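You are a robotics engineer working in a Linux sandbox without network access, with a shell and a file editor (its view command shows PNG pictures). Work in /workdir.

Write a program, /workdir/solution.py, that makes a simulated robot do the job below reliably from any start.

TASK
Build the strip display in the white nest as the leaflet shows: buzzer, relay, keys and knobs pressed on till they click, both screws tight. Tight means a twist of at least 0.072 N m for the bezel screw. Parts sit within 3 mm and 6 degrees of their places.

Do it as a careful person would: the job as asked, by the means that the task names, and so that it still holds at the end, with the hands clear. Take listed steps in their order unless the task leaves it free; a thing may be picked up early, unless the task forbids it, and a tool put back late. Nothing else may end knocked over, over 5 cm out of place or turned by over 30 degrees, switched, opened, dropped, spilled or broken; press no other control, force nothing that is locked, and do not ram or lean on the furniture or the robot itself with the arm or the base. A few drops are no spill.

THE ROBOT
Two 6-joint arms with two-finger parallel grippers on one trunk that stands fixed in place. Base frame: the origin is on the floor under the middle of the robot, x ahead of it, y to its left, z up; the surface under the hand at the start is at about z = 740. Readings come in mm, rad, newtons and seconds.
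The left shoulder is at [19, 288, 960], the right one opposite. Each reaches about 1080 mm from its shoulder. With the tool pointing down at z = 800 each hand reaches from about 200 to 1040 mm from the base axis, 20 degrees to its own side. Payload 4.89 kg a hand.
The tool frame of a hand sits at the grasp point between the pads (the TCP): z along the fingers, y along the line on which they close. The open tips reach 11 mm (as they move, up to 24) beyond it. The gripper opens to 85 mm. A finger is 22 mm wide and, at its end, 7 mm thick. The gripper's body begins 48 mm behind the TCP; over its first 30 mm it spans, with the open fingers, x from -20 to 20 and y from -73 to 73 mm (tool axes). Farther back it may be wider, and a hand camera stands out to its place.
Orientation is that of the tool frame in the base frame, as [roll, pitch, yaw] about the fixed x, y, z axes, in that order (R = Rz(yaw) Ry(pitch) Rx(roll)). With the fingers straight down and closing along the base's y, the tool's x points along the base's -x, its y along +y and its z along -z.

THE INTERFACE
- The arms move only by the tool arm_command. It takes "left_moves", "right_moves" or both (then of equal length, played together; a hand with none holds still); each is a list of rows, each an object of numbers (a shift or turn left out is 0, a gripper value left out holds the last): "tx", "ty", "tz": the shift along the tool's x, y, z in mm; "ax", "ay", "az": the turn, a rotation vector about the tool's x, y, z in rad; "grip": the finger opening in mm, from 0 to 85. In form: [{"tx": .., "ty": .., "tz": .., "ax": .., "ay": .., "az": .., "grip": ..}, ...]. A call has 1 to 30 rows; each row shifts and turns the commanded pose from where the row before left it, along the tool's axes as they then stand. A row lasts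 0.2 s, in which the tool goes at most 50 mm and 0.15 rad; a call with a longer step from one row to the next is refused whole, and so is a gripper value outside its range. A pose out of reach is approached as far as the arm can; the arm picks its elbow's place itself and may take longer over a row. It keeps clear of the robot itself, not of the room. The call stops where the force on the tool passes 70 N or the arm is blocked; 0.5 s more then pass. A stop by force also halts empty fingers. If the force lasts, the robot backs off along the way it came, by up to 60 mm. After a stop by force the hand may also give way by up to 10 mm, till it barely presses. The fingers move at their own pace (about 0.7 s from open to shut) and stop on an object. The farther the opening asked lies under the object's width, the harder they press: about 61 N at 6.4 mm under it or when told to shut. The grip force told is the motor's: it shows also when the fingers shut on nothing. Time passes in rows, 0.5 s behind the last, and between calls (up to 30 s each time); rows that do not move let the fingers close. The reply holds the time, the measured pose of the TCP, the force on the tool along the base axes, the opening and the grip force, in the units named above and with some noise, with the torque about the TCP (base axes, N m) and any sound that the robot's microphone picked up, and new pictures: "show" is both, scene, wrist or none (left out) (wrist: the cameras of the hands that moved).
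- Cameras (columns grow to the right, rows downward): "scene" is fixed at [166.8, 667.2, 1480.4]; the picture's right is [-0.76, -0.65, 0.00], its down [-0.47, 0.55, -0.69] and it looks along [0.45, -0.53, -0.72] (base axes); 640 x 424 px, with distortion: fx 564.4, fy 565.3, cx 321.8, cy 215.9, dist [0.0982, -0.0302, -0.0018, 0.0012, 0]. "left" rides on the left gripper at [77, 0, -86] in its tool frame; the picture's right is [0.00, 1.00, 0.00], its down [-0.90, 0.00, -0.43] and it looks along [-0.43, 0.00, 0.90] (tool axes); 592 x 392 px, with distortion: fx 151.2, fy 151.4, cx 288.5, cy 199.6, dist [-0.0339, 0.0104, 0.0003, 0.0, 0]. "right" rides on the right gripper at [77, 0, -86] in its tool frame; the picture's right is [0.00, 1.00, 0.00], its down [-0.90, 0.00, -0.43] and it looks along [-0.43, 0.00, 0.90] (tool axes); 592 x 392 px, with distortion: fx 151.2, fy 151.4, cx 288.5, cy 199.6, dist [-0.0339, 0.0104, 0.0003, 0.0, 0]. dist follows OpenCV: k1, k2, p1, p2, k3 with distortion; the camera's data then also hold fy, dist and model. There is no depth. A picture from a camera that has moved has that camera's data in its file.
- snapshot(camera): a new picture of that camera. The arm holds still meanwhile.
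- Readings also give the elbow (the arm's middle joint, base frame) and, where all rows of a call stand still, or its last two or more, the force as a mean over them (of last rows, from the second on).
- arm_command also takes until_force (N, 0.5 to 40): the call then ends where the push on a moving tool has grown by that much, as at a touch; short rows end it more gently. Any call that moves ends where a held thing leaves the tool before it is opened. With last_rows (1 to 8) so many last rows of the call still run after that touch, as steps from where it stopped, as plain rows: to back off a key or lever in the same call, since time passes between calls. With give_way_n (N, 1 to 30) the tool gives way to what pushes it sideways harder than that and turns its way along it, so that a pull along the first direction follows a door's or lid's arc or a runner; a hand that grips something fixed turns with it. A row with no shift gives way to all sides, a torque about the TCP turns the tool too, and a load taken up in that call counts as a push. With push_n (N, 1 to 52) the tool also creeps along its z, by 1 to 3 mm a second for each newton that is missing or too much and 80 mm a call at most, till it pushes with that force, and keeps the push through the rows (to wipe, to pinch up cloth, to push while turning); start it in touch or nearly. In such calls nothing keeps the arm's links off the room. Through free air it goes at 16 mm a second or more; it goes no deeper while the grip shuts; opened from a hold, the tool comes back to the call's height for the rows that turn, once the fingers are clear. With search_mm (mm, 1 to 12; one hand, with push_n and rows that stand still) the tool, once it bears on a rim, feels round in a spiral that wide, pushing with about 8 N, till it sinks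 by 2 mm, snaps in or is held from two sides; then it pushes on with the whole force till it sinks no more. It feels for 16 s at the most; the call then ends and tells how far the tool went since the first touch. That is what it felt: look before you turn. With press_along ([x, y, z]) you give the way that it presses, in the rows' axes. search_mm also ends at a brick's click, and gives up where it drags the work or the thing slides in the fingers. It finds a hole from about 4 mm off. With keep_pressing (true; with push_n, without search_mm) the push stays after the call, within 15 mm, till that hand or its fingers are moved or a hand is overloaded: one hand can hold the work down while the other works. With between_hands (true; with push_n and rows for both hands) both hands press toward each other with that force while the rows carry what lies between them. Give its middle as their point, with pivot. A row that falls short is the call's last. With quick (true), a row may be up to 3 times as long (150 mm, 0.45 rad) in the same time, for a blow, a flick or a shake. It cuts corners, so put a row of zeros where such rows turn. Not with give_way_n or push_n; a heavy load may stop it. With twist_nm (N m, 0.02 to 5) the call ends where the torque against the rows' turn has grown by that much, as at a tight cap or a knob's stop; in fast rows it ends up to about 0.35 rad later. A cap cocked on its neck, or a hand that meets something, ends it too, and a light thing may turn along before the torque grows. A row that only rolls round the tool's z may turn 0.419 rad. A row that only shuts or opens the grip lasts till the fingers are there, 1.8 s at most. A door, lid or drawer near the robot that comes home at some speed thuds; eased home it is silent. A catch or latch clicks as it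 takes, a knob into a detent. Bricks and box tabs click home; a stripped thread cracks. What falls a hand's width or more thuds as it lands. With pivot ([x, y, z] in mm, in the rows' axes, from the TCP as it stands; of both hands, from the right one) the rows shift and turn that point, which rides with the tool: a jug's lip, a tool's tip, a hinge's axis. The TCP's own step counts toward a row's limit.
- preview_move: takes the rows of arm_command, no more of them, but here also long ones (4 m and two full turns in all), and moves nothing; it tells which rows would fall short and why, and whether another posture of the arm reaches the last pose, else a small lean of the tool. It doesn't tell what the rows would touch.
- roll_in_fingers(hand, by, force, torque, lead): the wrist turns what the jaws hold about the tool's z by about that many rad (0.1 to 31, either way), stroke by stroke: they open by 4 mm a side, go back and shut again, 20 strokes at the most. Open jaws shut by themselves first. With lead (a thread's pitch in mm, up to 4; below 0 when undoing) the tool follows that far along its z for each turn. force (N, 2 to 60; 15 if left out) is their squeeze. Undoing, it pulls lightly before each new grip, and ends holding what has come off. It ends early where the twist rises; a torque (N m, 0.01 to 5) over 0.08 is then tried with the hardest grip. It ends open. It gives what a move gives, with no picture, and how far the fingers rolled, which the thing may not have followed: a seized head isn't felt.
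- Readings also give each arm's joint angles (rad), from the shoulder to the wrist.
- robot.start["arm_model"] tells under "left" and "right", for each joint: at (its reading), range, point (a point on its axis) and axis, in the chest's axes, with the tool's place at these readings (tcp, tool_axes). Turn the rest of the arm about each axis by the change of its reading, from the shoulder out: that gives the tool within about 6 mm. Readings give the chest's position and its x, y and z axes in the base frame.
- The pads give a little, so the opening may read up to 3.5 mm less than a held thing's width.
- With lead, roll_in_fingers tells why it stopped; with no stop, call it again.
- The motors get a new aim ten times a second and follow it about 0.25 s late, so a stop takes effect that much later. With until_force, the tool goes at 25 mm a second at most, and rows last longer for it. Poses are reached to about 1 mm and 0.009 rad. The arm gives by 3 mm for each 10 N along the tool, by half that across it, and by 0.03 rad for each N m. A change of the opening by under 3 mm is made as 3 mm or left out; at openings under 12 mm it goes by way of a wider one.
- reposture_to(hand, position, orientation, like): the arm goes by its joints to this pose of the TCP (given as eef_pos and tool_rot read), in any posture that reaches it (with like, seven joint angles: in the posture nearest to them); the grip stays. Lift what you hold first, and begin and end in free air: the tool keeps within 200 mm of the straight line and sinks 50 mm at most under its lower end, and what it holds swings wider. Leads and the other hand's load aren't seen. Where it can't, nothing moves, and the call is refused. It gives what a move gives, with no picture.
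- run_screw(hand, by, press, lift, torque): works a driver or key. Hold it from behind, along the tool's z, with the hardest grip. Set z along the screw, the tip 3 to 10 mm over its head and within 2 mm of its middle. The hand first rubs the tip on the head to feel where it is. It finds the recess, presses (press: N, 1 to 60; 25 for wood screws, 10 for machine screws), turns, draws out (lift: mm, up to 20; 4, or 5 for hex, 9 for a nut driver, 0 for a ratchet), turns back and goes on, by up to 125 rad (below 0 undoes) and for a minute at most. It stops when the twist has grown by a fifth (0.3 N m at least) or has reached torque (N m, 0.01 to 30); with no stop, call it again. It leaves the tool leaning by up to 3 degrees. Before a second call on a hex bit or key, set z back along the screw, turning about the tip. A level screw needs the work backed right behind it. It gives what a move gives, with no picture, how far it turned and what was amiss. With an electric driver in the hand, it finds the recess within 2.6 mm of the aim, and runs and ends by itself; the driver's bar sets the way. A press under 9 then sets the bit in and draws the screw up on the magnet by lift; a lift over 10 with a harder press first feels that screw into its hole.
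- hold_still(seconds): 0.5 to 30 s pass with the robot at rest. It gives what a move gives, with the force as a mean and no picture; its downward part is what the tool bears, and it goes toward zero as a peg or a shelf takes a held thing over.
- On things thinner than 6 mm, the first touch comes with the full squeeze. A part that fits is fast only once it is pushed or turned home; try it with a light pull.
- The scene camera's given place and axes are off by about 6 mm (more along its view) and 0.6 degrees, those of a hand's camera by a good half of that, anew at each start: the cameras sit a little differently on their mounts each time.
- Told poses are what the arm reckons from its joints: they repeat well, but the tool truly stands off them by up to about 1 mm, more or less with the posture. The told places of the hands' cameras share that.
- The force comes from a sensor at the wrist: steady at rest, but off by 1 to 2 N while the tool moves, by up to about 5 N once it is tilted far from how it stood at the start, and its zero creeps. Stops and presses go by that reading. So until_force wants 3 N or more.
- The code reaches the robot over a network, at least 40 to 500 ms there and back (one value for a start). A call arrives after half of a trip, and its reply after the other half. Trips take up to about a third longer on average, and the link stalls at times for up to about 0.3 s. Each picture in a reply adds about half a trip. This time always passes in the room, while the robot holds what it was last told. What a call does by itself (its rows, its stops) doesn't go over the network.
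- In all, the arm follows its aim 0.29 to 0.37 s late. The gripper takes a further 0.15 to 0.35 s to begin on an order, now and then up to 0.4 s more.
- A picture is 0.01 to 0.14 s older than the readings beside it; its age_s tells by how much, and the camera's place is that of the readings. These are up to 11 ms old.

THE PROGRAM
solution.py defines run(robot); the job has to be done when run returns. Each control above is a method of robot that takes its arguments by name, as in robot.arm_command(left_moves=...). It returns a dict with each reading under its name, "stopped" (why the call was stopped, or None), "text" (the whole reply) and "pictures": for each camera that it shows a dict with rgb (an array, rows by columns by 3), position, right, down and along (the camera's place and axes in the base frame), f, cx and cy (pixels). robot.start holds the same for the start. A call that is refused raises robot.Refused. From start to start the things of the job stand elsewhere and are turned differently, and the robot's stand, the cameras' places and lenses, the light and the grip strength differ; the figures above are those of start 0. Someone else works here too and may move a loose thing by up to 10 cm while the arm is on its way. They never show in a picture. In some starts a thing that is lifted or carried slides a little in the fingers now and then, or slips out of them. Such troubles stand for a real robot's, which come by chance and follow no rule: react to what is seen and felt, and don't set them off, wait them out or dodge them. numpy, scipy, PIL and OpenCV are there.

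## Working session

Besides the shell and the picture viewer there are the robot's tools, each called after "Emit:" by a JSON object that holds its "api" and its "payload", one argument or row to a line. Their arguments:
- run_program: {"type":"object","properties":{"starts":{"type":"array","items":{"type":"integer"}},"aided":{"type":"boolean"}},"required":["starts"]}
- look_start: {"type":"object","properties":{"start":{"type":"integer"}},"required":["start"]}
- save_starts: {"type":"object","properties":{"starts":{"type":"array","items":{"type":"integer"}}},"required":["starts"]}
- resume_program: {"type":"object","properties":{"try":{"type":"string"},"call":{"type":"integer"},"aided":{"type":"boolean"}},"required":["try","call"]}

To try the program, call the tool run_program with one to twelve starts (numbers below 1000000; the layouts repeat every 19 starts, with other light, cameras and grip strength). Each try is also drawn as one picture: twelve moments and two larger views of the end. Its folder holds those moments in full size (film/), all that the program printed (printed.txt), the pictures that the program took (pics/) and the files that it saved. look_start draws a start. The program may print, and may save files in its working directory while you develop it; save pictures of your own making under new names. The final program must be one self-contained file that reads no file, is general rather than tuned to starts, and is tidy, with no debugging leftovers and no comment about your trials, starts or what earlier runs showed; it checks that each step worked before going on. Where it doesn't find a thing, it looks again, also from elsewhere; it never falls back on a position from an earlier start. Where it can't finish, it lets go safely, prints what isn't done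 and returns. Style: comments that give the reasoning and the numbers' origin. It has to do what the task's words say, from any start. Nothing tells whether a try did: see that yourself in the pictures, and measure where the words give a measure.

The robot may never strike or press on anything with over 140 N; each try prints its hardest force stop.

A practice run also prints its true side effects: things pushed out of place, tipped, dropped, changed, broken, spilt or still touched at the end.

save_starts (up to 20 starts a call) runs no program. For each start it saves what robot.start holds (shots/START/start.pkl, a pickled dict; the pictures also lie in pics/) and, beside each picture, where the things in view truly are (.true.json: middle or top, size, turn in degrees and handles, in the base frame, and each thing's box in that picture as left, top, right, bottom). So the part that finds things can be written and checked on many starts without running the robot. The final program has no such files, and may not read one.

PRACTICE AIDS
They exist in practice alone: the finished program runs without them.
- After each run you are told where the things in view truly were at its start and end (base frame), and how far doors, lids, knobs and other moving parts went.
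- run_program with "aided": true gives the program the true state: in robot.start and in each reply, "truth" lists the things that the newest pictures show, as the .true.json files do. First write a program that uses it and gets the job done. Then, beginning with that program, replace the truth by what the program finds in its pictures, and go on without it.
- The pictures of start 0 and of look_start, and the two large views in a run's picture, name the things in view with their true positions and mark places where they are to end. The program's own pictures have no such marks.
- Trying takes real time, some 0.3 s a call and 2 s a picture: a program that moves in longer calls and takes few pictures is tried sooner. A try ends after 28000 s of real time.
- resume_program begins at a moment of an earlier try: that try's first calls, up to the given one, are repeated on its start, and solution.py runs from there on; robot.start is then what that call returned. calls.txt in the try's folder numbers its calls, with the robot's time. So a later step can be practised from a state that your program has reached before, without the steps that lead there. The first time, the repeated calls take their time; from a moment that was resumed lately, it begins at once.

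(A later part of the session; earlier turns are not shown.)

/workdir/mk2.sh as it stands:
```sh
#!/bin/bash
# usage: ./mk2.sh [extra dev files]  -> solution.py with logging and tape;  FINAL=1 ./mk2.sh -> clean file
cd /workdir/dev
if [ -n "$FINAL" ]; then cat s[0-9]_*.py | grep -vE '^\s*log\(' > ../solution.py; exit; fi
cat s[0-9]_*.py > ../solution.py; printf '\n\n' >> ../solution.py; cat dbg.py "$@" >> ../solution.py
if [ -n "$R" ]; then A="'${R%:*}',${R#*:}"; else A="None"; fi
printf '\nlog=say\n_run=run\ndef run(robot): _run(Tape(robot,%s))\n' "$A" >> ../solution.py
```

```bash
cd /workdir && cat dev/s7*.py; cat dev/dbg.py dev/xinj.py
```

```text
# ----------------------------------------------------------------------------------------------
# The job
# ----------------------------------------------------------------------------------------------

@dataclass
class Seat:
    kind: str
    base: str               # what it is placed by
    pose: np.ndarray        # in the base's axes
    entry: float            # off its line, it first meets something this far above its seat
    snaps: bool = False
    part: Thing = None      # once it is put on
    clicked: bool = False   # for a screw: the driver's clutch has clicked on it

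    @property
    def name(self):
        return f"the {self.kind} at {self.pose[0, 3]:.0f}, {self.pose[1, 3]:.0f} mm from the strip's middle"


TIGHT = 0.072


def leaflet_seats():
    """The parts' seats in the leaflet's order.

    The white key comes last of the keys, or the fingers would find no room for the others. A screw is let go with
    its tip 3 mm into its boss, and slides on down to the thread."""
    return [
        Seat("housing", "nest", at(z=NEST_TOP), 5), Seat("board", "housing", at(z=8.7), 19.5),
        Seat("buzzer", "board", at(BUZZER_PEG, 0, 2), 5.5, True), Seat("relay", "board", at(RELAY_PEG, 0, 2), 5, True),
        *(Seat(key, "board", at(x, y, 4.3), 6.5, True) for key, (x, y) in SWITCHES.items()),
        *(Seat("spacer", "housing", at(x, y, 10.7), 17.5) for x, y in PINS),
        Seat("screen", "housing", at(SCREEN_X, 0, 22), 6), Seat("bezel", "housing", at(z=8.2), 35),
        *(Seat("screw", "bezel", at(x, 0, 18.8), 6) for x in (-SCREW_X, SCREW_X)),
        *(Seat("knob", "bezel", at(x, 0, 25.4), 9.6, True) for x in (-SHAFT_X, SHAFT_X)),
    ]


class Job(Hands):
    def __init__(self, robot):
        super().__init__(robot)
        self.work_views = []        # the last pictures of the work as it should be
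        self.driver_rest = None     # how the driver stood in its block

    def survey(self):
        """Finds the table and the things on it, and calibrates both hands."""
        views = []
        for arm in self.arms:       # the tallest thing, the leaflet, ends 265 mm above the table
            arm.move(at(*arm.aim[:2, 3], max(arm.aim[2, 3], 1045)) @ DOWN, grip=85)
            arm.move(arm.home)
        for arm in self.arms:
            for x, y in ((700, 400), (700, 130), (430, 130), (430, 420)):
                arm.move(at(x, arm.sign * y, 1045) @ DOWN, look=True)
                views.append(arm.view)
            arm.move(arm.home)
        self.map_room(views)
        for arm in self.arms[::-1]:
            self.calibrate(arm, first=arm is self.arms[1])
        nest = self.room.built[0]
        self.map_room(views, nest)

    def map_room(self, views, nest=None):
        room = self.room
        room.outline, room.large, room.small, room.built = find_table(views), [], [], [nest] if nest else []
        for kind in LARGE:
            if not room.get(kind):
                room.find_large(kind, views)
        for kind in LARGE:
            if not room.get(kind) and not self.search(kind, np.array([560, 0, TABLE])) and kind in ("nest", "block"):
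                raise Stuck(f"the {kind} isn't found")
        if not nest:
            room.built = [room.get("nest")]
            room.large.remove(room.built[0])
        for view in views:
            room.see(view)
        log("room", [(t.kind, *t.middle[:2].round().tolist()) for t in room.things])

    def calibrate(self, arm, first):
        """Finds how the camera sits on the hand, from five pictures of the empty nest and a touch on it.

        The first arm places the nest; what the other sees differently becomes that arm's offset."""
        nest = self.room.built[0]
        yaw = heading(nest.pose[:3, 0])
        views = []
        for along, turn, height in ((-80, 1, 150), (80, 1, 150), (40, 0, 150), (0, 1, 215), (-40, 2, 150)):
            yaws = yaw + turn * PI / 2 + np.array([0, -0.3, 0.3])
            for share in (1, 0):
                try:
                    views.append(self.look_at(apply(nest.pose, (share * along, 0, 14)), height, [arm], yaws, leans=(0,)))
                    break
                except Trouble:
                    continue
        self.go(arm, nest.pose @ at(z=NEST_TOP + 8 + tip_length(0), yaw=PI / 2) @ DOWN, gap=0)
        if not arm.feel_down(14, 5) or len(views) < 3:
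            raise Stuck("the nest can't be felt and seen")
        low = arm.pose[2, 3] - tip_length(0) - NEST_TOP - TABLE

        def scene(values):
            mount, pose = TOLD_MOUNT @ frame(values[:3], values[3:6]), shifted(nest.pose, (*values[6:8], low))
            return [(view, nest.shape, inv(view.tool @ mount) @ pose @ at(yaw=values[8]), [(view.hand, inv(mount))])
                    for view in views]

        found = fit(scene, [4, 4, 4, 0.01, 0.01, 0.01, 10, 10, 0.05], (10, 7, 4, 2.5, 1.5, 1.5))
        log("calibration", arm.side, found.values[:3], 1000 * found.values[3:6], found.values[6:], low, found.share, len(views))
        if found.share < 0.6:
            raise Stuck("the nest's edges don't fit its pictures")
        arm.mount = TOLD_MOUNT @ frame(found.values[:3], found.values[3:6])
        if first:
            nest.pose = shifted(nest.pose, (*found.values[6:8], 0)) @ at(yaw=found.values[8])
        arm.offset = np.r_[(0, 0) if first else found.values[6:8], low]
        arm.aim = shifted(arm.aim, -arm.offset)
        arm.rise(30)

    def sight_work(self, view):
        """Places the work anew by a picture. Gives whether enough of it shows.

        It has a millimetre of play in the nest. Each fit starts from the middle of that, so errors don't add up."""
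        nest, *work = self.room.built
        centring = nest.pose @ at(z=NEST_TOP) @ inv(work[0].pose) if work else np.eye(4)
        work = work or [nest]
        before = [thing.pose for thing in work]
        for thing in work:
            thing.pose = centring @ thing.pose
        motion, found = align([thing for thing in work if thing.kind in LARGE], [view], self.room.things,
                              on_plane(1, 0.008), (3, 2, 1.5, 1.5))
        motion[2, 3] = 0
        log("  work", found.values[:3], round(1000 * found.values[5], 1), round(found.share, 2), found.count)
        shows = found.share > 0.4 and found.count > 60 and size(found.values[:2]) < 3
        for thing, pose in zip(work, before):
            thing.pose = motion @ thing.pose if shows else pose
        return shows

    def sight_load(self, arm):
        """Places a large load anew in the fingers. The pads fix it sideways; it may slide down and swing."""
        best, best_share = None, 0.65
        for slide in (0, 4, 8, 12):
            thing = Thing(arm.load.kind, raised(arm.load.pose, -slide))
            motion, found = align([thing], [arm.view], [], (1.5, 0.5, 2, 0.005, 0.03, 0.02), (3, 2.5, 1.5, 1.5), arm.pose)
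            log("  load", thing.kind, slide, found.values[:3], 1000 * found.values[3:], round(found.share, 2), found.count)
            if found.share > best_share:
                best, best_share = motion @ thing.pose, found.share
            if best_share > 0.88:
                break
        if best is None:
            raise Trouble(f"the {arm.load.kind} has slid in the fingers")
        arm.load.pose, arm.hold = best, inv(arm.pose) @ best

    def lower_into(self, arm, seat, local):
        """Brings the load down onto its seat, at that pose in the base's axes. Feels for it where it sticks."""
        base, large = self.room.get(seat.base), arm.load.radius > 20

        def over(height):
            return raised(base.pose @ local @ inv(arm.hold), seat.entry + height)

        def stands_high():
            return arm.load.pose[2, 3] - (base.pose @ local)[2, 3] > (3 if seat.snaps else 2)

        if large:
            # A large part hides the work, so that is looked at from beside it.
            side = base.pose[:3, 1] * np.sign((arm.load.middle - base.middle) @ base.pose[:3, 1])
            for shift in (80 * side, -80 * side):
                if self.room.route(arm, shifted(over(13), shift), arm.gap):
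                    self.go(arm, shifted(over(13), shift), look=True)
                    self.sight_work(arm.view)
                    self.sight_load(arm)
                    break
        for _ in range(2):
            self.go(arm, over(13), look=True)
            if large:
                self.sight_load(arm)
            if not self.sight_work(arm.view) and not large:
                raise Trouble("the work doesn't show as it should")
            arm.move(over(7), 4)
            arm.feel_down(seat.entry + 8.5, 8 if large else 6)
            log("  at", (inv(base.pose @ local) @ arm.load.pose)[:3, 3], arm.force)
            if stands_high() and large:
                arm.push(10)
                log("  at", (inv(base.pose @ local) @ arm.load.pose)[:3, 3], arm.force)
            if stands_high():
                arm.push(10, search_mm=3)
                log("  searched", (inv(base.pose @ local) @ arm.load.pose)[:3, 3])
            if seat.snaps and not arm.clicked and not stands_high():
                arm.push(0.75 * arm.squeeze)        # pushed harder than it is gripped, a part slides in the fingers
            if (seat.snaps and arm.clicked) or not stands_high():
                return
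            arm.rise(over(13)[2, 3] - arm.aim[2, 3], 8)
        raise Trouble(f"the {seat.kind} doesn't go onto its seat")

    def press_home(self, arm, thing):
        """Presses on a part's top with the shut finger tips, which can't slip as a grip does."""
        grip = Grip(pinch(0, thing.shape.bounds[1][2] + 1), 0, 0)
        poses = [thing.pose @ turn for turn in turns_of("knob")]
        cost, roll = self.costs(arm, grip, poses, thing)
        tool = poses[np.argmin(np.minimum(cost, 20) + 0.12 * abs(roll - arm.posture(arm.aim[None])[2]))] @ grip.hold
        self.go(arm, raised(tool, 8), gap=0)
        arm.feel_down(11)
        for force in (30, 50):      # push fits take 45 N at most
            if not arm.clicked:
                arm.push(force, 8)
        log("  pressed", arm.clicked, arm.pose[2, 3] - tool[2, 3] + 1, arm.force)
        arm.rise(16, 6)

    def look_over_work(self):
        """Two pictures of the whole work, from above its two halves."""
        nest = self.room.built[0]
        yaws = heading(nest.pose[:3, 1]) + np.array([0, PI, -0.4, 0.4, PI - 0.4, PI + 0.4])
        ends = sorted((apply(nest.pose, (x, 0, 30)) for x in (-55, 55)), key=lambda end: size(end - self.arm.aim[:3, 3]))
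        return [self.look_at(end, 175, yaws=yaws) for end in ends]

    def sits(self, thing, views):
        """Whether the pictures show a part where it was put."""
        if thing.radius < 20:
            self.sight_work(min(views, key=lambda view: size(view.eye - thing.middle)))
        motion, found = align([thing], views, self.room.things, (1.5, 1.5, 1.5, 0.03, 0.01, 0.02), axes=thing.pose)
        moved = apply(motion, thing.middle) - thing.middle
        log("  inspect", thing.kind, moved, 1000 * found.values[3:], round(found.share, 2), found.count)
        if thing.radius < 20:
            return found.share > 0.55 and size(moved) < 3
        if found.share < 0.7 or size(apply(motion, thing.corners) - thing.corners).max() > 3.5:
            return False
        thing.pose = shifted(thing.pose, (*moved[:2], 0)) @ at(yaw=found.values[5])
        return True

    def put_on(self, seat):
        base = self.room.get(seat.base)
        plan = self.fetch(seat.kind, [base.pose @ seat.pose @ turn for turn in turns_of(seat.kind)])
        arm, local = plan.arm, inv(base.pose) @ plan.goal
        arm.sounds = ""
        self.lower_into(arm, seat, local)
        seat.part = self.release(arm, plan.grip.gap)
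        seat.part.pose = base.pose @ local @ at(z=-5 * (seat.kind == "screw"))
        self.room.built.append(seat.part)

    def install(self, seat):
        """Puts a part on and checks it. Called again after a trouble, it goes on from where it was."""
        if seat.part is None:
            self.put_on(seat)
        if seat.snaps and not seat.clicked:
            if not self.arm.clicked:
                self.press_home(self.arm, seat.part)
            seat.clicked = self.arm.clicked
        views = self.look_over_work()
        if not (self.sits(seat.part, views) and not seat.snaps or seat.clicked):
            self.room.forget(seat.part)
            self.arm.lost, seat.part = seat.part, None
            raise Trouble(f"the {seat.kind} doesn't sit as it should")
        self.work_views = views
        for view in views:
            self.notice(view)

    def take_driver(self, holes):
        """Picks up the electric driver with a hand that can take it to these holes."""
        driver = self.room.get("driver")
        view = self.look_at(driver.middle + (0, 0, 110), 340, self.arms[::-1], back=(60,))
        driver.pose, quality = place_again(driver, view, self.room.things, self.room.outline)
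        log("  driver", driver.pose[:3, 3], quality)
        if quality < 0.6:
            self.search("block", driver.middle)
            raise Trouble("the driver isn't where it was")
        grips = [Grip(plain_grips(driver)[0].hold, 42, 62)]
        plans = [self.choose(driver, grips, [hole @ turn for turn in turns_of("knob")]) for hole in holes]
        if not all(plans) or len({plan.arm for plan in plans}) > 1:
            raise Stuck("no hand can take the driver to the screws")
        self.take(driver, plans[0])
        self.driver_rest = at(-DRIVER_X, yaw=round(heading((inv(self.room.get("block").pose) @ driver.pose)[:3, 0]) / PI) * PI)

    def aim_driver(self, arm, place, height):
        """Takes the driver, upright, to that height over a place, and places it anew in the fingers."""
        grip, poses = Grip(inv(arm.hold), 42, 42), [at(*place) @ turn for turn in turns_of("knob")]
        cost, roll = self.costs(arm, grip, [raised(pose, height) for pose in poses], arm.load)
        pose = poses[np.argmin(np.minimum(cost, 20) + abs(roll - arm.posture(arm.aim[None])[2]) + abs(roll) / 2)]
        self.go(arm, raised(pose, height) @ inv(arm.hold), look=True)
        self.sight_load(arm)
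        return pose

    def drive(self, arm, screw):
        """Drives a screw in till the driver's clutch clicks. Gives whether it is tight."""
        head = apply(screw.pose, (0, 0, 20))
        for shift in (0, 2, -2):        # the tip's place is least sure toward the camera
            pose = self.aim_driver(arm, head, 16)
            arm.move(raised(pose, 5) @ inv(arm.hold) @ at(shift), 4)
            arm.rest(3)
            slack, arm.sounds = arm.moment[2], ""
            arm.take(self.robot.run_screw(hand=arm.side, by=60, press=10, lift=4, torque=0.09))
            arm.resume()
            clicked, loaded = arm.clicked, arm.moment[2]
            # The screw goes 5 mm down, and the bit 3 mm into its head.
            down = arm.load.pose[2, 3] < head[2] - 5
            log("  screw", arm.reply["stopped"], clicked, slack, loaded, arm.force, arm.load.pose[:3, 3] - head, arm.reply["clock"])
            # The twist that is left jams the bit in the head, and it would lift the work: turn back first.
            for _ in range(3):
                if arm.moment[2] - slack > 0.03:
                    arm.move(arm.aim @ at(yaw=-0.009))
                    arm.rest(3)
            arm.rise(10, 1.5)
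            arm.rest(3)
            twist = loaded - arm.moment[2]
            log("  twist", twist, arm.moment[2], arm.force)
            arm.rise(15, 5)
            if clicked and down and twist > TIGHT:
                print(f"A screw is tight, at {twist:.2f} N m.")
                return True
        return False

    def put_driver_back(self, arm):
        """Stands the driver in its hole in the block again, turned as it was."""
        block = self.room.get("block")

        def over(height):
            return raised(block.pose @ self.driver_rest, height) @ inv(arm.hold)

        self.go(arm, over(84), look=True)
        self.sight_load(arm)
        block.pose, quality = place_again(block, arm.view, self.room.things, self.room.outline)
        log("  block", block.pose[:3, 3], quality)
        arm.move(over(76), 4)
        if arm.feel_down(12):
            log("  on block", (inv(block.pose) @ arm.load.pose)[:3, 3])
            arm.push(6, search_mm=4)
        arm.move(over(DRIVER_TIP + 6), 4, until_force=8)
        arm.feel_down(10)
        log("  driver back", (inv(block.pose) @ arm.load.pose)[:3, 3], arm.force)
        if arm.load.pose[2, 3] > TABLE + DRIVER_TIP + 12:
            arm.rise(over(84)[2, 3] - arm.aim[2, 3], 8)
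            raise Trouble("the driver doesn't go into its hole")
        self.room.add(self.release(arm, 62))

    def tighten(self, seats):
        loose = [seat for seat in seats if seat.kind == "screw" and not seat.clicked]
        if loose:
            self.take_driver([raised(seat.part.pose, 28) for seat in loose])
            for seat in loose:
                seat.clicked = self.drive(self.arm, seat.part)
                seat.part.pose = raised(seat.part.pose, -5 * seat.clicked)
            self.put_driver_back(self.arm)
        if not all(seat.clicked for seat in loose):
            raise Trouble("a screw isn't tight")

    def recover(self, lost):
        """Finds a part that has gone astray. A small one that lies on the work is taken off it."""
        if lost.radius > 20:
            return self.find_again(lost.kind, lost.middle)
        nest = self.room.built[0]
        self.room.small = [thing for thing in self.room.small if not thing.on_work]
        if nest.distance(np.r_[lost.middle[:2], TABLE][None])[0] < 150:
            pairs = []
            for view in self.work_views:
                self.go(view.arm, view.tool, 85, look=True)
                pairs.append((view, view.arm.view))
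            stray = find_stray(lost.kind, pairs, nest)
            if stray:
                log("  stray", stray.middle, stray.pose[:3, 2])
                self.room.add(stray)
                return self.move_aside(stray)
        self.notice(self.look_at(lost.middle, 240))

    def let_go(self, arm):
        """Empties a hand: the driver goes back into its block, a part down on a free place."""
        arm.rise(20, 10)
        if arm.load.kind == "driver":
            return self.put_driver_back(arm)
        thing = arm.load
        grip = Grip(inv(arm.hold), arm.gap, arm.gap + 10)
        goals = self.table_goals(thing, thing.upright and thing.kind != "screw")
        self.set_down(arm, goals[np.argmin(self.costs(arm, grip, goals, thing)[0])], grip.gap)

    def attempt(self, step, *arguments):
        """Does a step. After a trouble, it first sets things right and then tries again."""
        for arm in self.arms:
            arm.mishaps = 0
        for _ in range(10):
            try:
                for arm in self.arms:
                    if arm.load:
                        self.let_go(arm)
                    if arm.lost:
                        self.recover(arm.lost)
                        arm.lost = None
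                return step(*arguments)
            except Trouble as trouble:
                print(f"Again, since {trouble}.")
        raise Stuck("it went wrong ten times")


def run(robot):
    job, seats = Job(robot), leaflet_seats()
    steps = [("the survey", job.survey)] + [(seat.name, job.install, seat) for seat in seats]
    steps.insert(-2, ("tightening the screws", job.tighten, seats))     # before the two knobs
    try:
        while steps:
            log("STEP", steps[0][0], job.arm.reply["clock"])
            job.attempt(*steps[0][1:])
            steps.pop(0)
        print("The strip display is built.")
    except (Stuck, robot.Refused) as why:
        print(f"Stopped, since {why}. Not done: {steps[0][0]}, and the {len(steps) - 1} steps after it.")
    try:
        job.attempt(lambda: job.go(job.arm, job.arm.home, gap=85))
    except (Stuck, robot.Refused) as why:
        print(f"The hand isn't clear, since {why}.")
import pickle
def keep(view,name):
    pickle.dump(dict(rgb=view.rgb.astype(np.uint8),focal=view.focal,centre=view.centre,dist=view.dist,pose=view.pose,tool=view.tool,gap=view.gap),open(name+'.view','wb'))
np.set_printoptions(precision=2,suppress=True,linewidth=170)
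def down(x,y,z,yaw=0): return at(x,y,z,yaw)@DOWN
def extra(r):
    L=r['text'].split('\n'); return ' | '.join(l for l in L if not l.startswith(('clock','left_','right_','chest','left joints','right joints','hardest','stops so')))[:260]
def pack(r):
    r=dict(r); r['pictures']={k:{**p,'rgb':cv2.imencode('.png',np.ascontiguousarray(p['rgb']),[cv2.IMWRITE_PNG_COMPRESSION,1])[1]} for k,p in (r.get('pictures') or {}).items()}; return r
def unpack(r):
    r=dict(r); r['pictures']={k:{**p,'rgb':cv2.imdecode(p['rgb'],-1)} for k,p in r['pictures'].items()}; return r
def read_tape(d):
    out=[]
    with open('/workdir/runs/%s/tape.pkl'%d,'rb') as f:
        while True:
            try: out.append(pickle.load(f))
            except (EOFError,pickle.UnpicklingError): return out
class TapeEnd(BaseException): pass
class Tape:
    def __init__(s,robot,src=None,upto=0,write=True):
        s.robot,s.n,s.upto=robot,0,upto; s.Refused=robot.Refused if robot else type('Refused',(Exception,),{})
        s.old=read_tape(src) if src else None
        s.file=open('tape.pkl','wb') if write else None
        s.start=unpack(s.old[0][2]) if src else robot.start; s.put(('start',{},pack(s.start)))
        global TAPE; TAPE=s
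    def put(s,x):
        if s.file: pickle.dump(x,s.file); s.file.flush()
    def state(s):
        J=globals().get('JOB')
        if J and s.file:
            g=lambda L:[(t.kind,t.pose) for t in L]; R=J.room
            with open('state.pkl','ab') as f: pickle.dump((s.n,dict(arms={a.side:(a.mount,a.offset,a.load and a.load.kind,a.hold) for a in J.arms},outline=R.outline,large=g(R.large),small=g(R.small),built=g(R.built))),f)
    def __getattr__(s,name):
        def call(**k):
            s.n+=1
            if s.old and s.n<=s.upto:
                if s.n>=len(s.old): raise TapeEnd()
                e=s.old[s.n]; s.put(e)
                if e[0]!=name or set(e[1])!=set(k): print('TAPE MISMATCH',s.n,name,list(k),e[0],list(e[1]))
                if isinstance(e[2],str): raise s.Refused(e[2])
                return unpack(e[2])
            if s.robot is None: raise TapeEnd()
            try: r=getattr(s.robot,name)(**k)
            except s.Refused as e: s.put((name,k,str(e))); raise
            s.put((name,k,pack(r))); s.state(); return r
        return call
import builtins
def say(*a):
    line='#%d '%TAPE.n+' '.join(str(x) for x in a).replace('np.float64','').replace('np.float32','').replace('array','')
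    if TAPE.robot is None: builtins.print(line)
    else:
        with open('log.txt','a') as f: f.write(line+'\n')
def print(*a):
    if 'TAPE' not in globals(): return builtins.print(*a)
    say(*a)
    if TAPE.robot is not None: builtins.print('#%d'%TAPE.n,' '.join(map(str,a))[:130])
if 'Job' in globals():
    _init=Job.__init__
    def _hook(s,robot):
        global JOB; _init(s,robot); JOB=s
    Job.__init__=_hook
# dev only: opens the fingers at a random moment of some carries, and logs where the part truly is
import random
INJ=dict(p=float(open('/workdir/tmp/inj.txt').read().split()[0]),kinds=open('/workdir/tmp/inj.txt').read().split()[1:],count={})
_follow=Arm.follow
def _inj(self,poses,grip=None,grip_row=0,look=False,**o):
    poses=list(poses)
    if self.load and not o and grip is None and size((poses[-1]-self.aim)[:2,3])>70 and self.load.kind.split()[-1] in INJ['kinds'] and INJ['count'].get(self.load.kind,0)<2 and random.random()<INJ['p']:
        moving=[i for i in range(1,len(poses)) if size((poses[i]-poses[i-1])[:2,3])>1]
        k=random.choice(moving[len(moving)//2:]+moving[-2:])-1; k=max(k,0)
        INJ['count'][self.load.kind]=INJ['count'].get(self.load.kind,0)+1
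        start=self.pose[:3,3]; lost=self.load; hold=self.hold; self.load=None
        _follow(self,(poses+poses[-1:]*4)[:k+5],self.gap+8,k)
        lost.pose=self.pose@hold; back=start-self.pose[:3,3]; lost.pose=shifted(lost.pose,unit(back)*min(size(back),80)); self.lost=lost
        log('INJECT',lost.kind,lost.middle)
        raise Trouble('the %s was dropped on purpose'%lost.kind)
    return _follow(self,poses,grip,grip_row,look,**o)
Arm.follow=_inj
_attempt=Job.attempt
def _att(self,step,*a):
    try: return _attempt(self,step,*a)
    except Stuck as e:
        if a and isinstance(a[0],Seat) and SHAPES[a[0].kind].bounds[1][0]<20:
            print('SKIP',a[0].kind,e)
            for arm in self.arms: arm.lost=None
            self.work_views=self.look_over_work()
        else: raise
Job.attempt=_att
```

```bash
cd /workdir && ./mk2.sh && python3 -c "import solution" && cat lg && ls runs | tail -12
```

```text
#!/bin/bash
# lg RUN from to [width]
awk -v a=${2:-0} -v b=${3:-99999} '{n=substr($1,2)+0; if(n>=a&&n<=b) print}' runs/$1/log.txt | grep -v "   see " | sed -e 's/  */ /g' | cut -c1-${4:-130}
027_start3
027_start6
028_start1
028_start13
028_start3
028_start6
029_start3
030_start1
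030_start13
030_start3
030_start6
031_start0
```

Emit:
{"api": "run_program", "payload": {
  "starts": [1,6,13,2]
}}

```text
start 1: the program ran to its end; ended at 995 s after 386 calls; force stops 0; side effects: none; picture: runs/032_start1/film.png
truly, at the start (base frame, mm): rear housing middle [796.0, 333.0, 755.0], turned -161.0 degrees; circuit board middle [546.0, 419.0, 757.0], turned -83.0 degrees; orange spacer middle [627.0, 247.0, 745.0], turned -172.0 degrees; orange spacer middle [458.0, 225.0, 745.0], turned -101.0 degrees; orange spacer middle [338.0, 369.0, 745.0], turned 95.0 degrees; orange spacer middle [480.0, 111.0, 745.0], turned -110.0 degrees; screen module middle [504.0, -218.0, 744.0], turned 100.0 degrees; front bezel middle [392.0, 279.0, 752.0], turned -90.0 degrees; round buzzer middle [411.0, -6.0, 745.0], turned 0.0 degrees; yellow relay middle [615.0, 34.0, 745.0], turned 133.0 degrees; red key cap middle [332.0, 445.0, 745.0], turned 73.0 degrees; blue key cap middle [416.0, -305.0, 745.0], turned 16.0 degrees; white key cap middle [454.0, 312.0, 745.0], turned -114.0 degrees; bezel screw middle [361.0, 101.0, 743.0], turned 179.0 degrees; bezel screw middle [464.0, -122.0, 743.0], turned -26.0 degrees; silver knob middle [343.0, -32.0, 747.0], turned -14.0 degrees
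truly, at the end (base frame, mm): rear housing middle [535.0, 106.0, 767.0], turned -90.0 degrees; circuit board middle [535.0, 99.0, 778.0], turned -90.0 degrees; screen module middle [535.0, 118.0, 778.0], turned 90.0 degrees; front bezel middle [535.0, 100.0, 773.0], turned -90.0 degrees; red key cap middle [546.0, 49.0, 777.0], turned -135.0 degrees; blue key cap middle [522.0, 49.0, 777.0], turned 154.0 degrees; white key cap middle [534.0, 32.0, 777.0], turned 106.0 degrees; bezel screw middle [535.0, 212.0, 779.0], turned -15.0 degrees; bezel screw middle [535.0, -12.0, 779.0], turned 116.0 degrees; silver knob middle [534.0, 7.0, 793.0], turned -30.0 degrees; silver knob middle [535.0, 191.0, 793.0], turned -87.0 degrees
#337 A screw is tight, at 0.12 N m.
#346 A screw is tight, at 0.11 N m.
#385 The strip display is built.

start 6: the program ran to its end; ended at 1084 s after 394 calls; force stops 0; side effects: none; picture: runs/032_start6/film.png
truly, at the start (base frame, mm): rear housing middle [594.0, 161.0, 755.0], turned -92.0 degrees; circuit board middle [492.0, 186.0, 757.0], turned -106.0 degrees; orange spacer middle [408.0, -5.0, 745.0], turned -1.0 degrees; orange spacer middle [397.0, -154.0, 745.0], turned -140.0 degrees; orange spacer middle [546.0, -269.0, 745.0], turned 98.0 degrees; orange spacer middle [593.0, -85.0, 745.0], turned -80.0 degrees; screen module middle [483.0, -409.0, 744.0], turned 3.0 degrees; front bezel middle [343.0, 198.0, 752.0], turned 101.0 degrees; round buzzer middle [382.0, -227.0, 745.0], turned 59.0 degrees; yellow relay middle [578.0, -188.0, 745.0], turned -19.0 degrees; red key cap middle [629.0, -265.0, 745.0], turned -5.0 degrees; blue key cap middle [631.0, -202.0, 745.0], turned 177.0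 degrees; white key cap middle [359.0, -49.0, 745.0], turned -106.0 degrees; bezel screw middle [561.0, -44.0, 743.0], turned 166.0 degrees; bezel screw middle [344.0, -187.0, 743.0], turned 142.0 degrees; silver knob middle [296.0, -45.0, 747.0], turned 64.0 degrees
truly, at the end (base frame, mm): rear housing middle [485.0, -94.0, 767.0], turned -90.0 degrees; circuit board middle [484.0, -101.0, 778.0], turned -90.0 degrees; orange spacer middle [499.0, -133.0, 768.0], turned 82.0 degrees; screen module middle [484.0, -82.0, 778.0], turned 90.0 degrees; front bezel middle [485.0, -100.0, 773.0], turned -90.0 degrees; red key cap middle [496.0, -151.0, 777.0], turned -143.0 degrees; blue key cap middle [472.0, -151.0, 777.0], turned -115.0 degrees; white key cap middle [484.0, -168.0, 777.0], turned 79.0 degrees; bezel screw middle [485.0, -212.0, 779.0], turned 138.0 degrees; silver knob middle [484.0, -193.0, 793.0], turned 81.0 degrees; silver knob middle [484.0, -9.0, 793.0], turned 68.0 degrees; cross screwdriver middle [621.0, -456.0, 841.0], turned -105.0 degrees
#132 Again, since the blue key isn't where it was.
#343 A screw is tight, at 0.11 N m.
#352 A screw is tight, at 0.13 N m.
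#358 Again, since the driver doesn't go into its hole.
#393 The strip display is built.

start 13: the program ran to its end; ended at 719 s after 273 calls; force stops 0; side effects: none; picture: runs/032_start13/film.png
truly, at the start (base frame, mm): rear housing middle [542.0, 277.0, 755.0], turned -67.0 degrees; circuit board middle [429.0, 357.0, 757.0], turned -88.0 degrees; orange spacer middle [586.0, 21.0, 745.0], turned 29.0 degrees; orange spacer middle [537.0, -106.0, 745.0], turned 68.0 degrees; orange spacer middle [244.0, 382.0, 745.0], turned 121.0 degrees; orange spacer middle [327.0, -58.0, 745.0], turned -69.0 degrees; screen module middle [311.0, -358.0, 744.0], turned -15.0 degrees; front bezel middle [304.0, 313.0, 752.0], turned -93.0 degrees; round buzzer middle [244.0, 228.0, 745.0], turned 18.0 degrees; yellow relay middle [247.0, 48.0, 745.0], turned 104.0 degrees; red key cap middle [375.0, -255.0, 745.0], turned -29.0 degrees; blue key cap middle [498.0, -15.0, 745.0], turned 140.0 degrees; white key cap middle [349.0, 120.0, 745.0], turned 148.0 degrees; bezel screw middle [280.0, -32.0, 743.0], turned -160.0 degrees; bezel screw middle [241.0, -276.0, 743.0], turned -67.0 degrees; silver knob middle [549.0, -38.0, 747.0], turned 138.0 degrees
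truly, at the end (base frame, mm): rear housing middle [435.0, 6.0, 767.0], turned -90.0 degrees; circuit board middle [434.0, 0.0, 778.0], turned -90.0 degrees; orange spacer middle [450.0, 70.0, 768.0], turned 23.0 degrees; orange spacer middle [420.0, -31.0, 768.0], turned 68.0 degrees; orange spacer middle [244.0, 382.0, 745.0], turned 121.0 degrees; orange spacer middle [420.0, 70.0, 768.0], turned -54.0 degrees; screen module middle [311.0, -358.0, 744.0], turned -15.0 degrees; front bezel middle [304.0, 313.0, 752.0], turned -93.0 degrees; round buzzer middle [434.0, 52.0, 768.0], turned 74.0 degrees; yellow relay middle [434.0, 27.0, 768.0], turned 90.0 degrees; red key cap middle [446.0, -50.0, 777.0], turned 104.0 degrees; blue key cap middle [422.0, -50.0, 777.0], turned -108.0 degrees; white key cap middle [434.0, -67.0, 777.0], turned -113.0 degrees; bezel screw middle [280.0, -32.0, 743.0], turned -160.0 degrees; bezel screw middle [241.0, -276.0, 743.0], turned -67.0 degrees; silver knob middle [549.0, -38.0, 747.0], turned 138.0 degrees
#263 Again, since the spacer can't be gripped where it is.
#264 Again, since the spacer can't be gripped where it is.
#265 Again, since the spacer can't be gripped where it is.
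#266 Again, since the spacer can't be gripped where it is.
#267 Again, since the spacer can't be gripped where it is.
#268 Again, since the spacer can't be gripped where it is.
#269 Again, since the spacer can't be gripped where it is.
#270 Again, since the spacer can't be gripped where it is.
#271 Again, since the spacer can't be gripped where it is.
#272 Again, since the spacer can't be gripped where it is.
#272 Stopped, since it went wrong ten times. Not done: the spacer at 32, 15 mm from the strip's middle, and the 7 steps after it.

start 2: the program ran to its end; ended at 501 s after 188 calls; force stops 0; side effects: display key white is still touched; picture: runs/032_start2/film.png
truly, at the start (base frame, mm): rear housing middle [724.0, 285.0, 755.0], turned -94.0 degrees; circuit board middle [592.0, 273.0, 757.0], turned 99.0 degrees; orange spacer middle [484.0, 187.0, 745.0], turned -122.0 degrees; orange spacer middle [730.0, -36.0, 745.0], turned 152.0 degrees; orange spacer middle [641.0, -186.0, 745.0], turned 71.0 degrees; orange spacer middle [751.0, 105.0, 745.0], turned -109.0 degrees; screen module middle [490.0, -80.0, 744.0], turned 98.0 degrees; front bezel middle [490.0, 341.0, 752.0], turned -90.0 degrees; round buzzer middle [460.0, 87.0, 745.0], turned 73.0 degrees; yellow relay middle [431.0, -24.0, 745.0], turned -33.0 degrees; red key cap middle [445.0, -296.0, 745.0], turned 0.0 degrees; blue key cap middle [521.0, -170.0, 745.0], turned -62.0 degrees; white key cap middle [572.0, -1.0, 745.0], turned 164.0 degrees; bezel screw middle [528.0, -378.0, 743.0], turned -169.0 degrees; bezel screw middle [755.0, -66.0, 743.0], turned 47.0 degrees; silver knob middle [459.0, -175.0, 747.0], turned 23.0 degrees
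truly, at the end (base frame, mm): rear housing middle [635.0, 6.0, 767.0], turned -90.0 degrees; circuit board middle [635.0, 1.0, 778.0], turned -90.0 degrees; orange spacer middle [484.0, 187.0, 745.0], turned -122.0 degrees; orange spacer middle [730.0, -36.0, 745.0], turned 152.0 degrees; orange spacer middle [641.0, -186.0, 745.0], turned 71.0 degrees; orange spacer middle [751.0, 105.0, 745.0], turned -109.0 degrees; screen module middle [490.0, -80.0, 744.0], turned 98.0 degrees; front bezel middle [490.0, 341.0, 752.0], turned -90.0 degrees; round buzzer middle [635.0, 53.0, 768.0], turned 133.0 degrees; yellow relay middle [635.0, 28.0, 768.0], turned -90.0 degrees; red key cap middle [648.0, -49.0, 777.0], turned -136.0 degrees; blue key cap middle [624.0, -49.0, 777.0], turned 167.0 degrees; white key cap middle [573.0, -2.0, 1141.0], turned -104.0 degrees; bezel screw middle [528.0, -378.0, 743.0], turned -169.0 degrees; bezel screw middle [755.0, -66.0, 743.0], turned 47.0 degrees; silver knob middle [459.0, -175.0, 747.0], turned 23.0 degrees
#169 Again, since no clear way.
#170 Again, since no clear way.
#171 Again, since no clear way.
#172 Again, since no clear way.
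#173 Again, since no clear way.
#174 Again, since no clear way.
#175 Again, since no clear way.
#176 Again, since no clear way.
#177 Again, since no clear way.
#178 Again, since no clear way.
#178 Stopped, since it went wrong ten times. Not done: the white key at 67, 0 mm from the strip's middle, and the 11 steps after it.
#179 Again, since no clear way.
#180 Again, since no clear way.
#181 Again, since no clear way.
#182 Again, since no clear way.
#183 Again, since no clear way.
#184 Again, since no clear way.
#185 Again, since no clear way.
#186 Again, since no clear way.
#187 Again, since no clear way.
#188 Again, since no clear way.
#188 The hand isn't clear, since it went wrong ten times.
```

View /workdir/runs/032_start1/film.png

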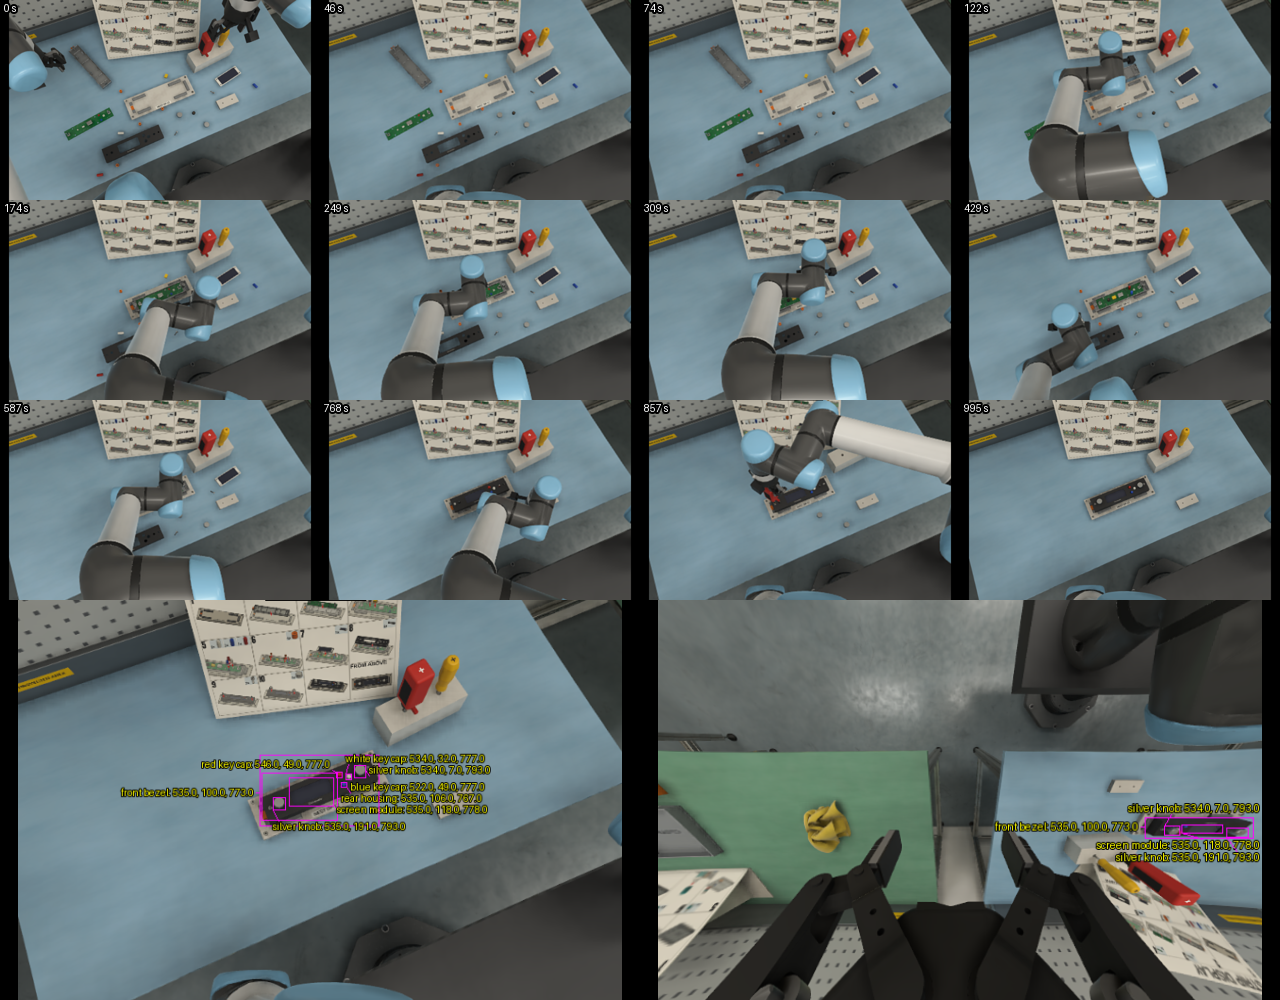

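```bash
cd /workdir && cp -r dev tmp/dev_032; ./lg 032_start2 150 172 160; echo; ./lg 032_start13 252 265 200; echo; ./lg 032_start6 335 394 150
```

```text
#150 gap 10.8 11 [ 0.7 0. -0.5]
#152 work [-0.32 0.59 -0.16] -3.2 0.81 414
#154 at [1.09 0.45 2. ] [ 0.5 -0.9 1. ]
#155 push 22 True [-0.1 -4.5 20. ] 802.3 
#159 work [-0.63 0.67 0.33] 4.0 0.84 636
#159 inspect blue key [ 0.15 -0.23 0.08] [51.2 -0.33 -0.07] 0.85 131
#159 STEP the white key at 67, 0 mm from the strip's middle 440.1
#160 find white key (([583.09, -4.82, 745.5 ]), ([-0.96, 0.27, 0. ])) 0.97
#161 bore -0.04 97.28789443689891 True
#162 bore -0.05 171.53249033487612 False
#162 plan white key ('left', 0.0, (2.4))
#163 take white key [-1.12 -0.41] 0.68
#166 table -0.12634875400840428 True [-1.2 -1.1 0.4]
#168 gap 10.8 11.0 [-1.8 -0.9 -0.6]
#169 Again, since no clear way.
#170 Again, since no clear way.
#171 Again, since no clear way.
#172 Again, since no clear way.

#254 gap 11.2 12 [ 0.3 0. -0.2]
#256 work [-0.66 -0.34 0.16] 0.1 0.84 381
#258 at [-0.01 -0.1 -0.3 ] [-0.2 -0.6 2. ]
#261 work [-1.2 -0.1 -0.05] 0.7 0.82 534
#261 inspect spacer [0.18 0.48 0.67] [-34.02 -2.46 0.28] 0.9 87
#261 STEP the spacer at 32, 15 mm from the strip's middle 682.6
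#263 find spacer (([243.64, 383.07, 740. ]), ([ 0., -0., 1.])) 1.0
#263 plan spacer None
#263 plan spacer None
#263 Again, since the spacer can't be gripped where it is.
#264 find spacer (([243.61, 382.89, 740. ]), ([ 0., -0., 1.])) 1.0
#264 plan spacer None
#264 plan spacer None
#264 Again, since the spacer can't be gripped where it is.
#265 find spacer (([243.61, 382.91, 740. ]), ([ 0., -0., 1.])) 1.0
#265 plan spacer None
#265 plan spacer None
#265 Again, since the spacer can't be gripped where it is.

#335 load driver 0 [-1.82 -0.42 3.07] [ 3.51 -4.3 -6.07] 0.86 109
#335 load driver 4 [-1.86 -0.43 -0.66] [ 3.53 -2.84 -5.71] 0.86 109
#335 load driver 8 [-0.44 -0.22 2.82] [ 5.17 20.51 -27.25] 0.74 109
#335 load driver 12 [-1.66 -0.37 1.73] [ 3.76 1.37 -15.46] 0.73 109
#338 screw the twist has grown True -0.01 0.07 [-0.9 -0.5 -5.6] [ -1.45 1.89 -12.04] 939.1
#342 twist 0.11000000000000001 -0.04 [-0.8 -0.4 -3.7]
#343 A screw is tight, at 0.11 N m.
#344 load driver 0 [0.19 0.15 0.69] [-0.17 11.22 0.13] 0.95 109
#347 screw the twist has grown True -0.02 0.1 [-1.4 0.1 -5.6] [ -0.13 1.03 -12.75] 978.2
#351 twist 0.13 -0.03 [-0.9 -0.2 -3.4]
#352 A screw is tight, at 0.13 N m.
#353 load driver 0 [-0.87 0.14 -0.37] [ -1.67 -12.33 1.51] 0.86 109
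#353 load driver 4 [-0.86 0.16 -3.94] [-1.39 -8.99 1.04] 0.88 109
#353 block [ 632.66 -413.85 740. ] 1.0
#357 driver back [-43.7 0.04 45.44] [-0.3 1.5 -1.9]
#358 Again, since the driver doesn't go into its hole.
#360 load driver 0 [-0.26 0.08 -0.07] [ 0.33 -8.74 -10.6 ] 0.86 109
#360 load driver 4 [-0.26 0.08 -3.7 ] [ 0.16 -6.25 -9.7 ] 0.86 109
#360 load driver 8 [-2.13 0.02 -2.5 ] [ 0.34 -39.33 -6.41] 0.73 109
#360 load driver 12 [-1.93 -0.09 0.12] [ 0.16 -34.74 -0.95] 0.62 109
#360 block [ 632.52 -413.85 740. ] 1.0
#364 driver back [-42.61 0.03 1.25] [ 0.2 1.1 -2. ]
#365 STEP the knob at -92, 0 mm from the strip's middle 1013.4
#366 find knob (([ 395.86, -107.12, 740. ]), ([ 0., -0., 1.])) 0.98
#366 top knob -0.06
#366 plan knob ('right', 0.0, (3.9))
#367 take knob [-0.39 -0.08] 1.0
#370 gap 22.8 22.6 [-1.3 -0.2 0.5]
#372 work [-0.8 0.4 0.24] -6.0 0.92 310
#374 at [-0.35 0.33 1.4 ] [-1.6 -0.8 4.9]
#375 push 39 True [-3.1 -0.4 35.4] 810.9 
#379 work [-0.94 -0.28 -0.1 ] -1.6 0.98 424
#379 inspect knob [-0.77 -0.38 0.82] [-27.79 -14.73 1.01] 0.84 128
#379 STEP the knob at 92, 0 mm from the strip's middle 1047.4
#380 find knob (([296.22, -44.11, 740. ]), ([0., 0., 1.])) 1.0
#380 top knob -0.1
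#380 plan knob ('right', 0.0, (4.0))
#381 take knob [-0.14 -0.15] 1.0
#384 gap 22.8 22.6 [-1. 0. 0.3]
#386 work [-1.57 0.27 -0.38] -1.3 0.93 190
#388 at [-0.4 0.08 1.61] [-2.7 0.5 5.5]
#389 push 39 True [-5.1 0. 35.1] 810.8 
#393 work [-1.38 -0.51 -0.29] -1.5 0.95 436
#393 inspect knob [-0.16 -0.56 0.4 ] [-35.07 13.4 -0.86] 0.9 128
#393 The strip display is built.
```

```bash
cd /workdir && cat dev/off2.py; cat tmp/plans.py; ./lg 032_start2 159 170 200 | head -3; grep "^#16[0-9] " runs/032_start2/log.txt | grep see | cut -c1-300
```

```text
"offline helpers for the real program"
import pickle,glob,sys,os,json,time
for f in sorted(glob.glob('/workdir/dev/s[0-9]*.py')): exec(compile(open(f).read(),f,'exec'))
exec(open('/workdir/dev/dbg.py').read())
VERB=True
def log(*a):
    if VERB: print(*a)
_s=open('/workdir/dev/off.py').read()
exec(_s[_s.index('def stack'):_s.index('def ortho')]); exec(_s[_s.index('def truth_of'):])
if 'TOLD_MOUNT' not in globals(): TOLD_MOUNT = np.array([[0, -0.9024, -0.431, 76.8], [1, 0, 0, 0], [0, -0.431, 0.9024, -86.3], [0, 0, 0, 1]])
class FakeArm:
    def __init__(s,side): s.side=side; s.mount=TOLD_MOUNT.copy(); s.offset=np.zeros(3)
def tapeviews(run,arms=None):
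    arms=arms or {s:FakeArm(s) for s in ('left','right')}; out={}
    for n,e in enumerate(read_tape(os.path.basename(glob.glob('/workdir/runs/'+run)[0]))):
        if isinstance(e[2],str): continue
        r=unpack(e[2])
        for side,p in r['pictures'].items():
            if side=='scene' or n==0: continue
            u,_,vt=np.linalg.svd(np.array([p['right'],p['down'],p['along']],float).T); T=np.eye(4); T[:3,:3]=u@vt@TOLD_MOUNT[:3,:3].T; T[:3,3]=r[side+'_eef_pos']
            out[n]=View(p,arms[side],T,r[side+'_finger_gap'])
    return out
def survey_views(s): return list(tapeviews('02[34]_start%d'%s).values())
def draw(view,things,s=2,roi=None,covers=()):
    roi=roi or (0,0,592,392); im=cv2.resize(view.rgb[roi[1]:roi[3],roi[0]:roi[2],::-1].astype(np.uint8),None,fx=s,fy=s,interpolation=cv2.INTER_CUBIC); C=inv(view.pose)
    for t in things:
        uv=seen_edges(view,t.shape,C@t.pose,[(view.hand,inv(view.arm.mount))]+[(c.shape,C@c.pose) for c in covers if c is not t])[2]
        for p in (uv-roi[:2]+.5)*s-.5: cv2.circle(im,(int(round(p[0]*16)),int(round(p[1]*16))),12,(255,0,255),-1,cv2.LINE_AA,4)
    return im
print=builtins.print

class St:
    "state of a run just before call n's reply was used; s.view = that call's picture"
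    cache={}
    def __init__(s,run,n):
        run=os.path.basename(glob.glob('/workdir/runs/'+run)[0])
        if run not in St.cache:
            S={}
            with open('/workdir/runs/%s/state.pkl'%run,'rb') as f:
                try:
                    while True: k,v=pickle.load(f); S[k]=v
                except EOFError: pass
            arms={k:FakeArm(k) for k in ('left','right')}
            for k,a in arms.items(): a.mount,a.offset=S[max(S)]['arms'][k][:2]
            St.cache[run]=S,tapeviews(run,arms),arms
        S,s.views,s.arms=St.cache[run]; d=S[max(k for k in S if k<=n)]; s.outline=d['outline']; s.view=s.views.get(n)
        s.large,s.small,s.built=([Thing(*t) for t in d[g]] for g in ('large','small','built')); s.load=None
        if s.view:
            _,_,kind,s.hold=d['arms'][s.view.arm.side]
            if kind: s.load=Thing(kind,s.view.tool@s.hold)
        s.things=s.large+s.small+s.built+([s.load] if s.load else [])
    def get(s,kind): return next(t for t in s.built+s.things if t.kind==kind)
def ortho(view,T,w,h,s):
    a=(np.arange(int(w*s))+.5)/s-w/2; b=h/2-(np.arange(int(h*s))+.5)/s
    P=np.stack(np.broadcast_arrays(a[None],b[:,None],0.),-1)
    return np.clip(sample(view.rgb,view.project(apply(T,P)),cv2.INTER_CUBIC),0,255)[...,::-1].astype(np.uint8).copy()
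exec(_s[_s.index('def bundle'):_s.index('def getview')])
exec(open('/workdir/tmp/recal.py').read())
def job_at(run,n):
    "a Job with the state at call n (no robot)"
    s=St(run,n); run=os.path.basename(glob.glob('/workdir/runs/'+run)[0]); T=read_tape(run)
    class Rb: start=unpack(T[0][2])
    J=Job(Rb); R=J.room; R.outline,R.large,R.small,R.built=s.outline,s.large,s.small,s.built
    for a in J.arms:
        a.mount,a.offset=s.arms[a.side].mount,s.arms[a.side].offset; a.take(unpack(T[n][2])); a.aim=a.pose
    J.arm=max(J.arms,key=lambda a:size((a.pose-a.home)[:3,3])); return J,s
"plans for all parts at the true places of all layouts"
exec(open('/workdir/dev/off2.py').read())
VERB=False
NAME={'rear housing':'housing','circuit board':'board','orange spacer':'spacer','screen module':'screen','front bezel':'bezel','round buzzer':'buzzer','yellow relay':'relay','red key cap':'red key','blue key cap':'blue key','white key cap':'white key','bezel screw':'screw','silver knob':'knob'}
class Rb: start=unpack(read_tape('029_start3')[0][2])
def setup(s):
    J=Job(Rb); J.search=lambda *a:None
    f='/workdir/tmp/room%d.pkl'%s
    if not os.path.exists(f):
        J.map_room(survey_views(s)); R=J.room; pickle.dump((R.outline,[(t.kind,t.pose) for t in R.large+R.built],[(t.kind,t.pose) for t in R.small]),open(f,'wb'))
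    R=J.room; R.outline,big,small=pickle.load(open(f,'rb'))
    R.large=[Thing(*t) for t in big if t[0]!='nest']; R.built=[Thing(*t) for t in big if t[0]=='nest']; R.small=[]
    seen=[]
    for g in glob.glob('/workdir/shots/%d/pics/*.true.json'%s):
        d=json.load(open(g))
        for t in (d if isinstance(d,list) else next(v for v in d.values() if isinstance(v,list))):
            k=NAME.get(t['name']); m=np.array(t.get('centre',t.get('top',[0,0,0])))
            if k and SHAPES[k].bounds[1][0]<20 and not any(size(m-o)<3 for o in seen):
                seen.append(m); yaw=math.radians(t.get('yaw',0))
                near=[p for kk,p in small if kk==k and size(p[:2,3]-m[:2])<25]
                if k in SWITCHES or k=='screw':
                    yaw=heading(near[0][:3,2]) if near else yaw
                    R.small.append(Thing(k,at(*m[:2],TABLE,yaw)@at(6*(k=='screw'))@LYING[k]))
                else: R.small.append(Thing(k,at(*m[:2],TABLE,yaw)))
    for k,p in small:
        if k=='knob' and not any(size(p[:2,3]-o[:2])<15 for o in seen): R.small.append(Thing(k,p))
    for a in J.arms: a.aim=a.home
    return J
if __name__=='__main__':
  for s in map(int,sys.argv[1:]):
    J=setup(s); R=J.room; out=[]
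    for seat in leaflet_seats():
        base=R.get(seat.base); goals=[base.pose@seat.pose@t for t in turns_of(seat.kind)]
        th=J.nearest(seat.kind,goals[0][:3,3]); how=''
        if th is None: out.append(seat.kind+':missing'); continue
        for flip in ((0,1) if not th.upright else (0,)):
            if flip: th.pose=th.pose@inv(LYING[th.kind])@at(-6*(th.kind=='screw'))@at(yaw=PI)@at(6*(th.kind=='screw'))@LYING[th.kind]
            if th.upright: p=J.choose(th,plain_grips(th),goals)
            elif th.kind=='screw': p=J.choose(th,[tilted_grip('screw')],goals)
            else: p=J.choose(th,[tilted_grip(th.kind)],J.table_goals(th,True))
            if p is None:
                p=J.choose(th,plain_grips(th,True),J.table_goals(th,th.upright),plain_grips(th)[0] if th.upright else tilted_grip(th.kind))
                how+='m' if p else 'FAIL(%d,%d)'%tuple(th.middle[:2])
            elif p.cost>8: how+='%d'%p.cost
        if how: out.append(seat.kind+':'+how)
        R.forget(th); R.built.append(Thing(seat.kind,goals[0]))
        if seat.kind=='screw' and seat.pose[0,3]>0:
            d=R.get('driver'); ps=[J.choose(d,[Grip(plain_grips(d)[0].hold,42,62)],[raised(t.pose,28)@k for k in turns_of('knob')]) for t in R.built if t.kind=='screw']
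            out.append('driver:'+''.join(p.arm.side[0] if p else 'FAIL' for p in ps))
    print(s,' '.join(out),flush=True)
#159 work [-0.63 0.67 0.33] 4.0 0.84 636
#159 inspect blue key [ 0.15 -0.23 0.08] [51.2 -0.33 -0.07] 0.85 131
#159 STEP the white key at 67, 0 mm from the strip's middle 440.1
#160    see [('white key', 572.0, -2.0, 27, 13), ('knob', 486.0, 48.0, 21, 22)]
```

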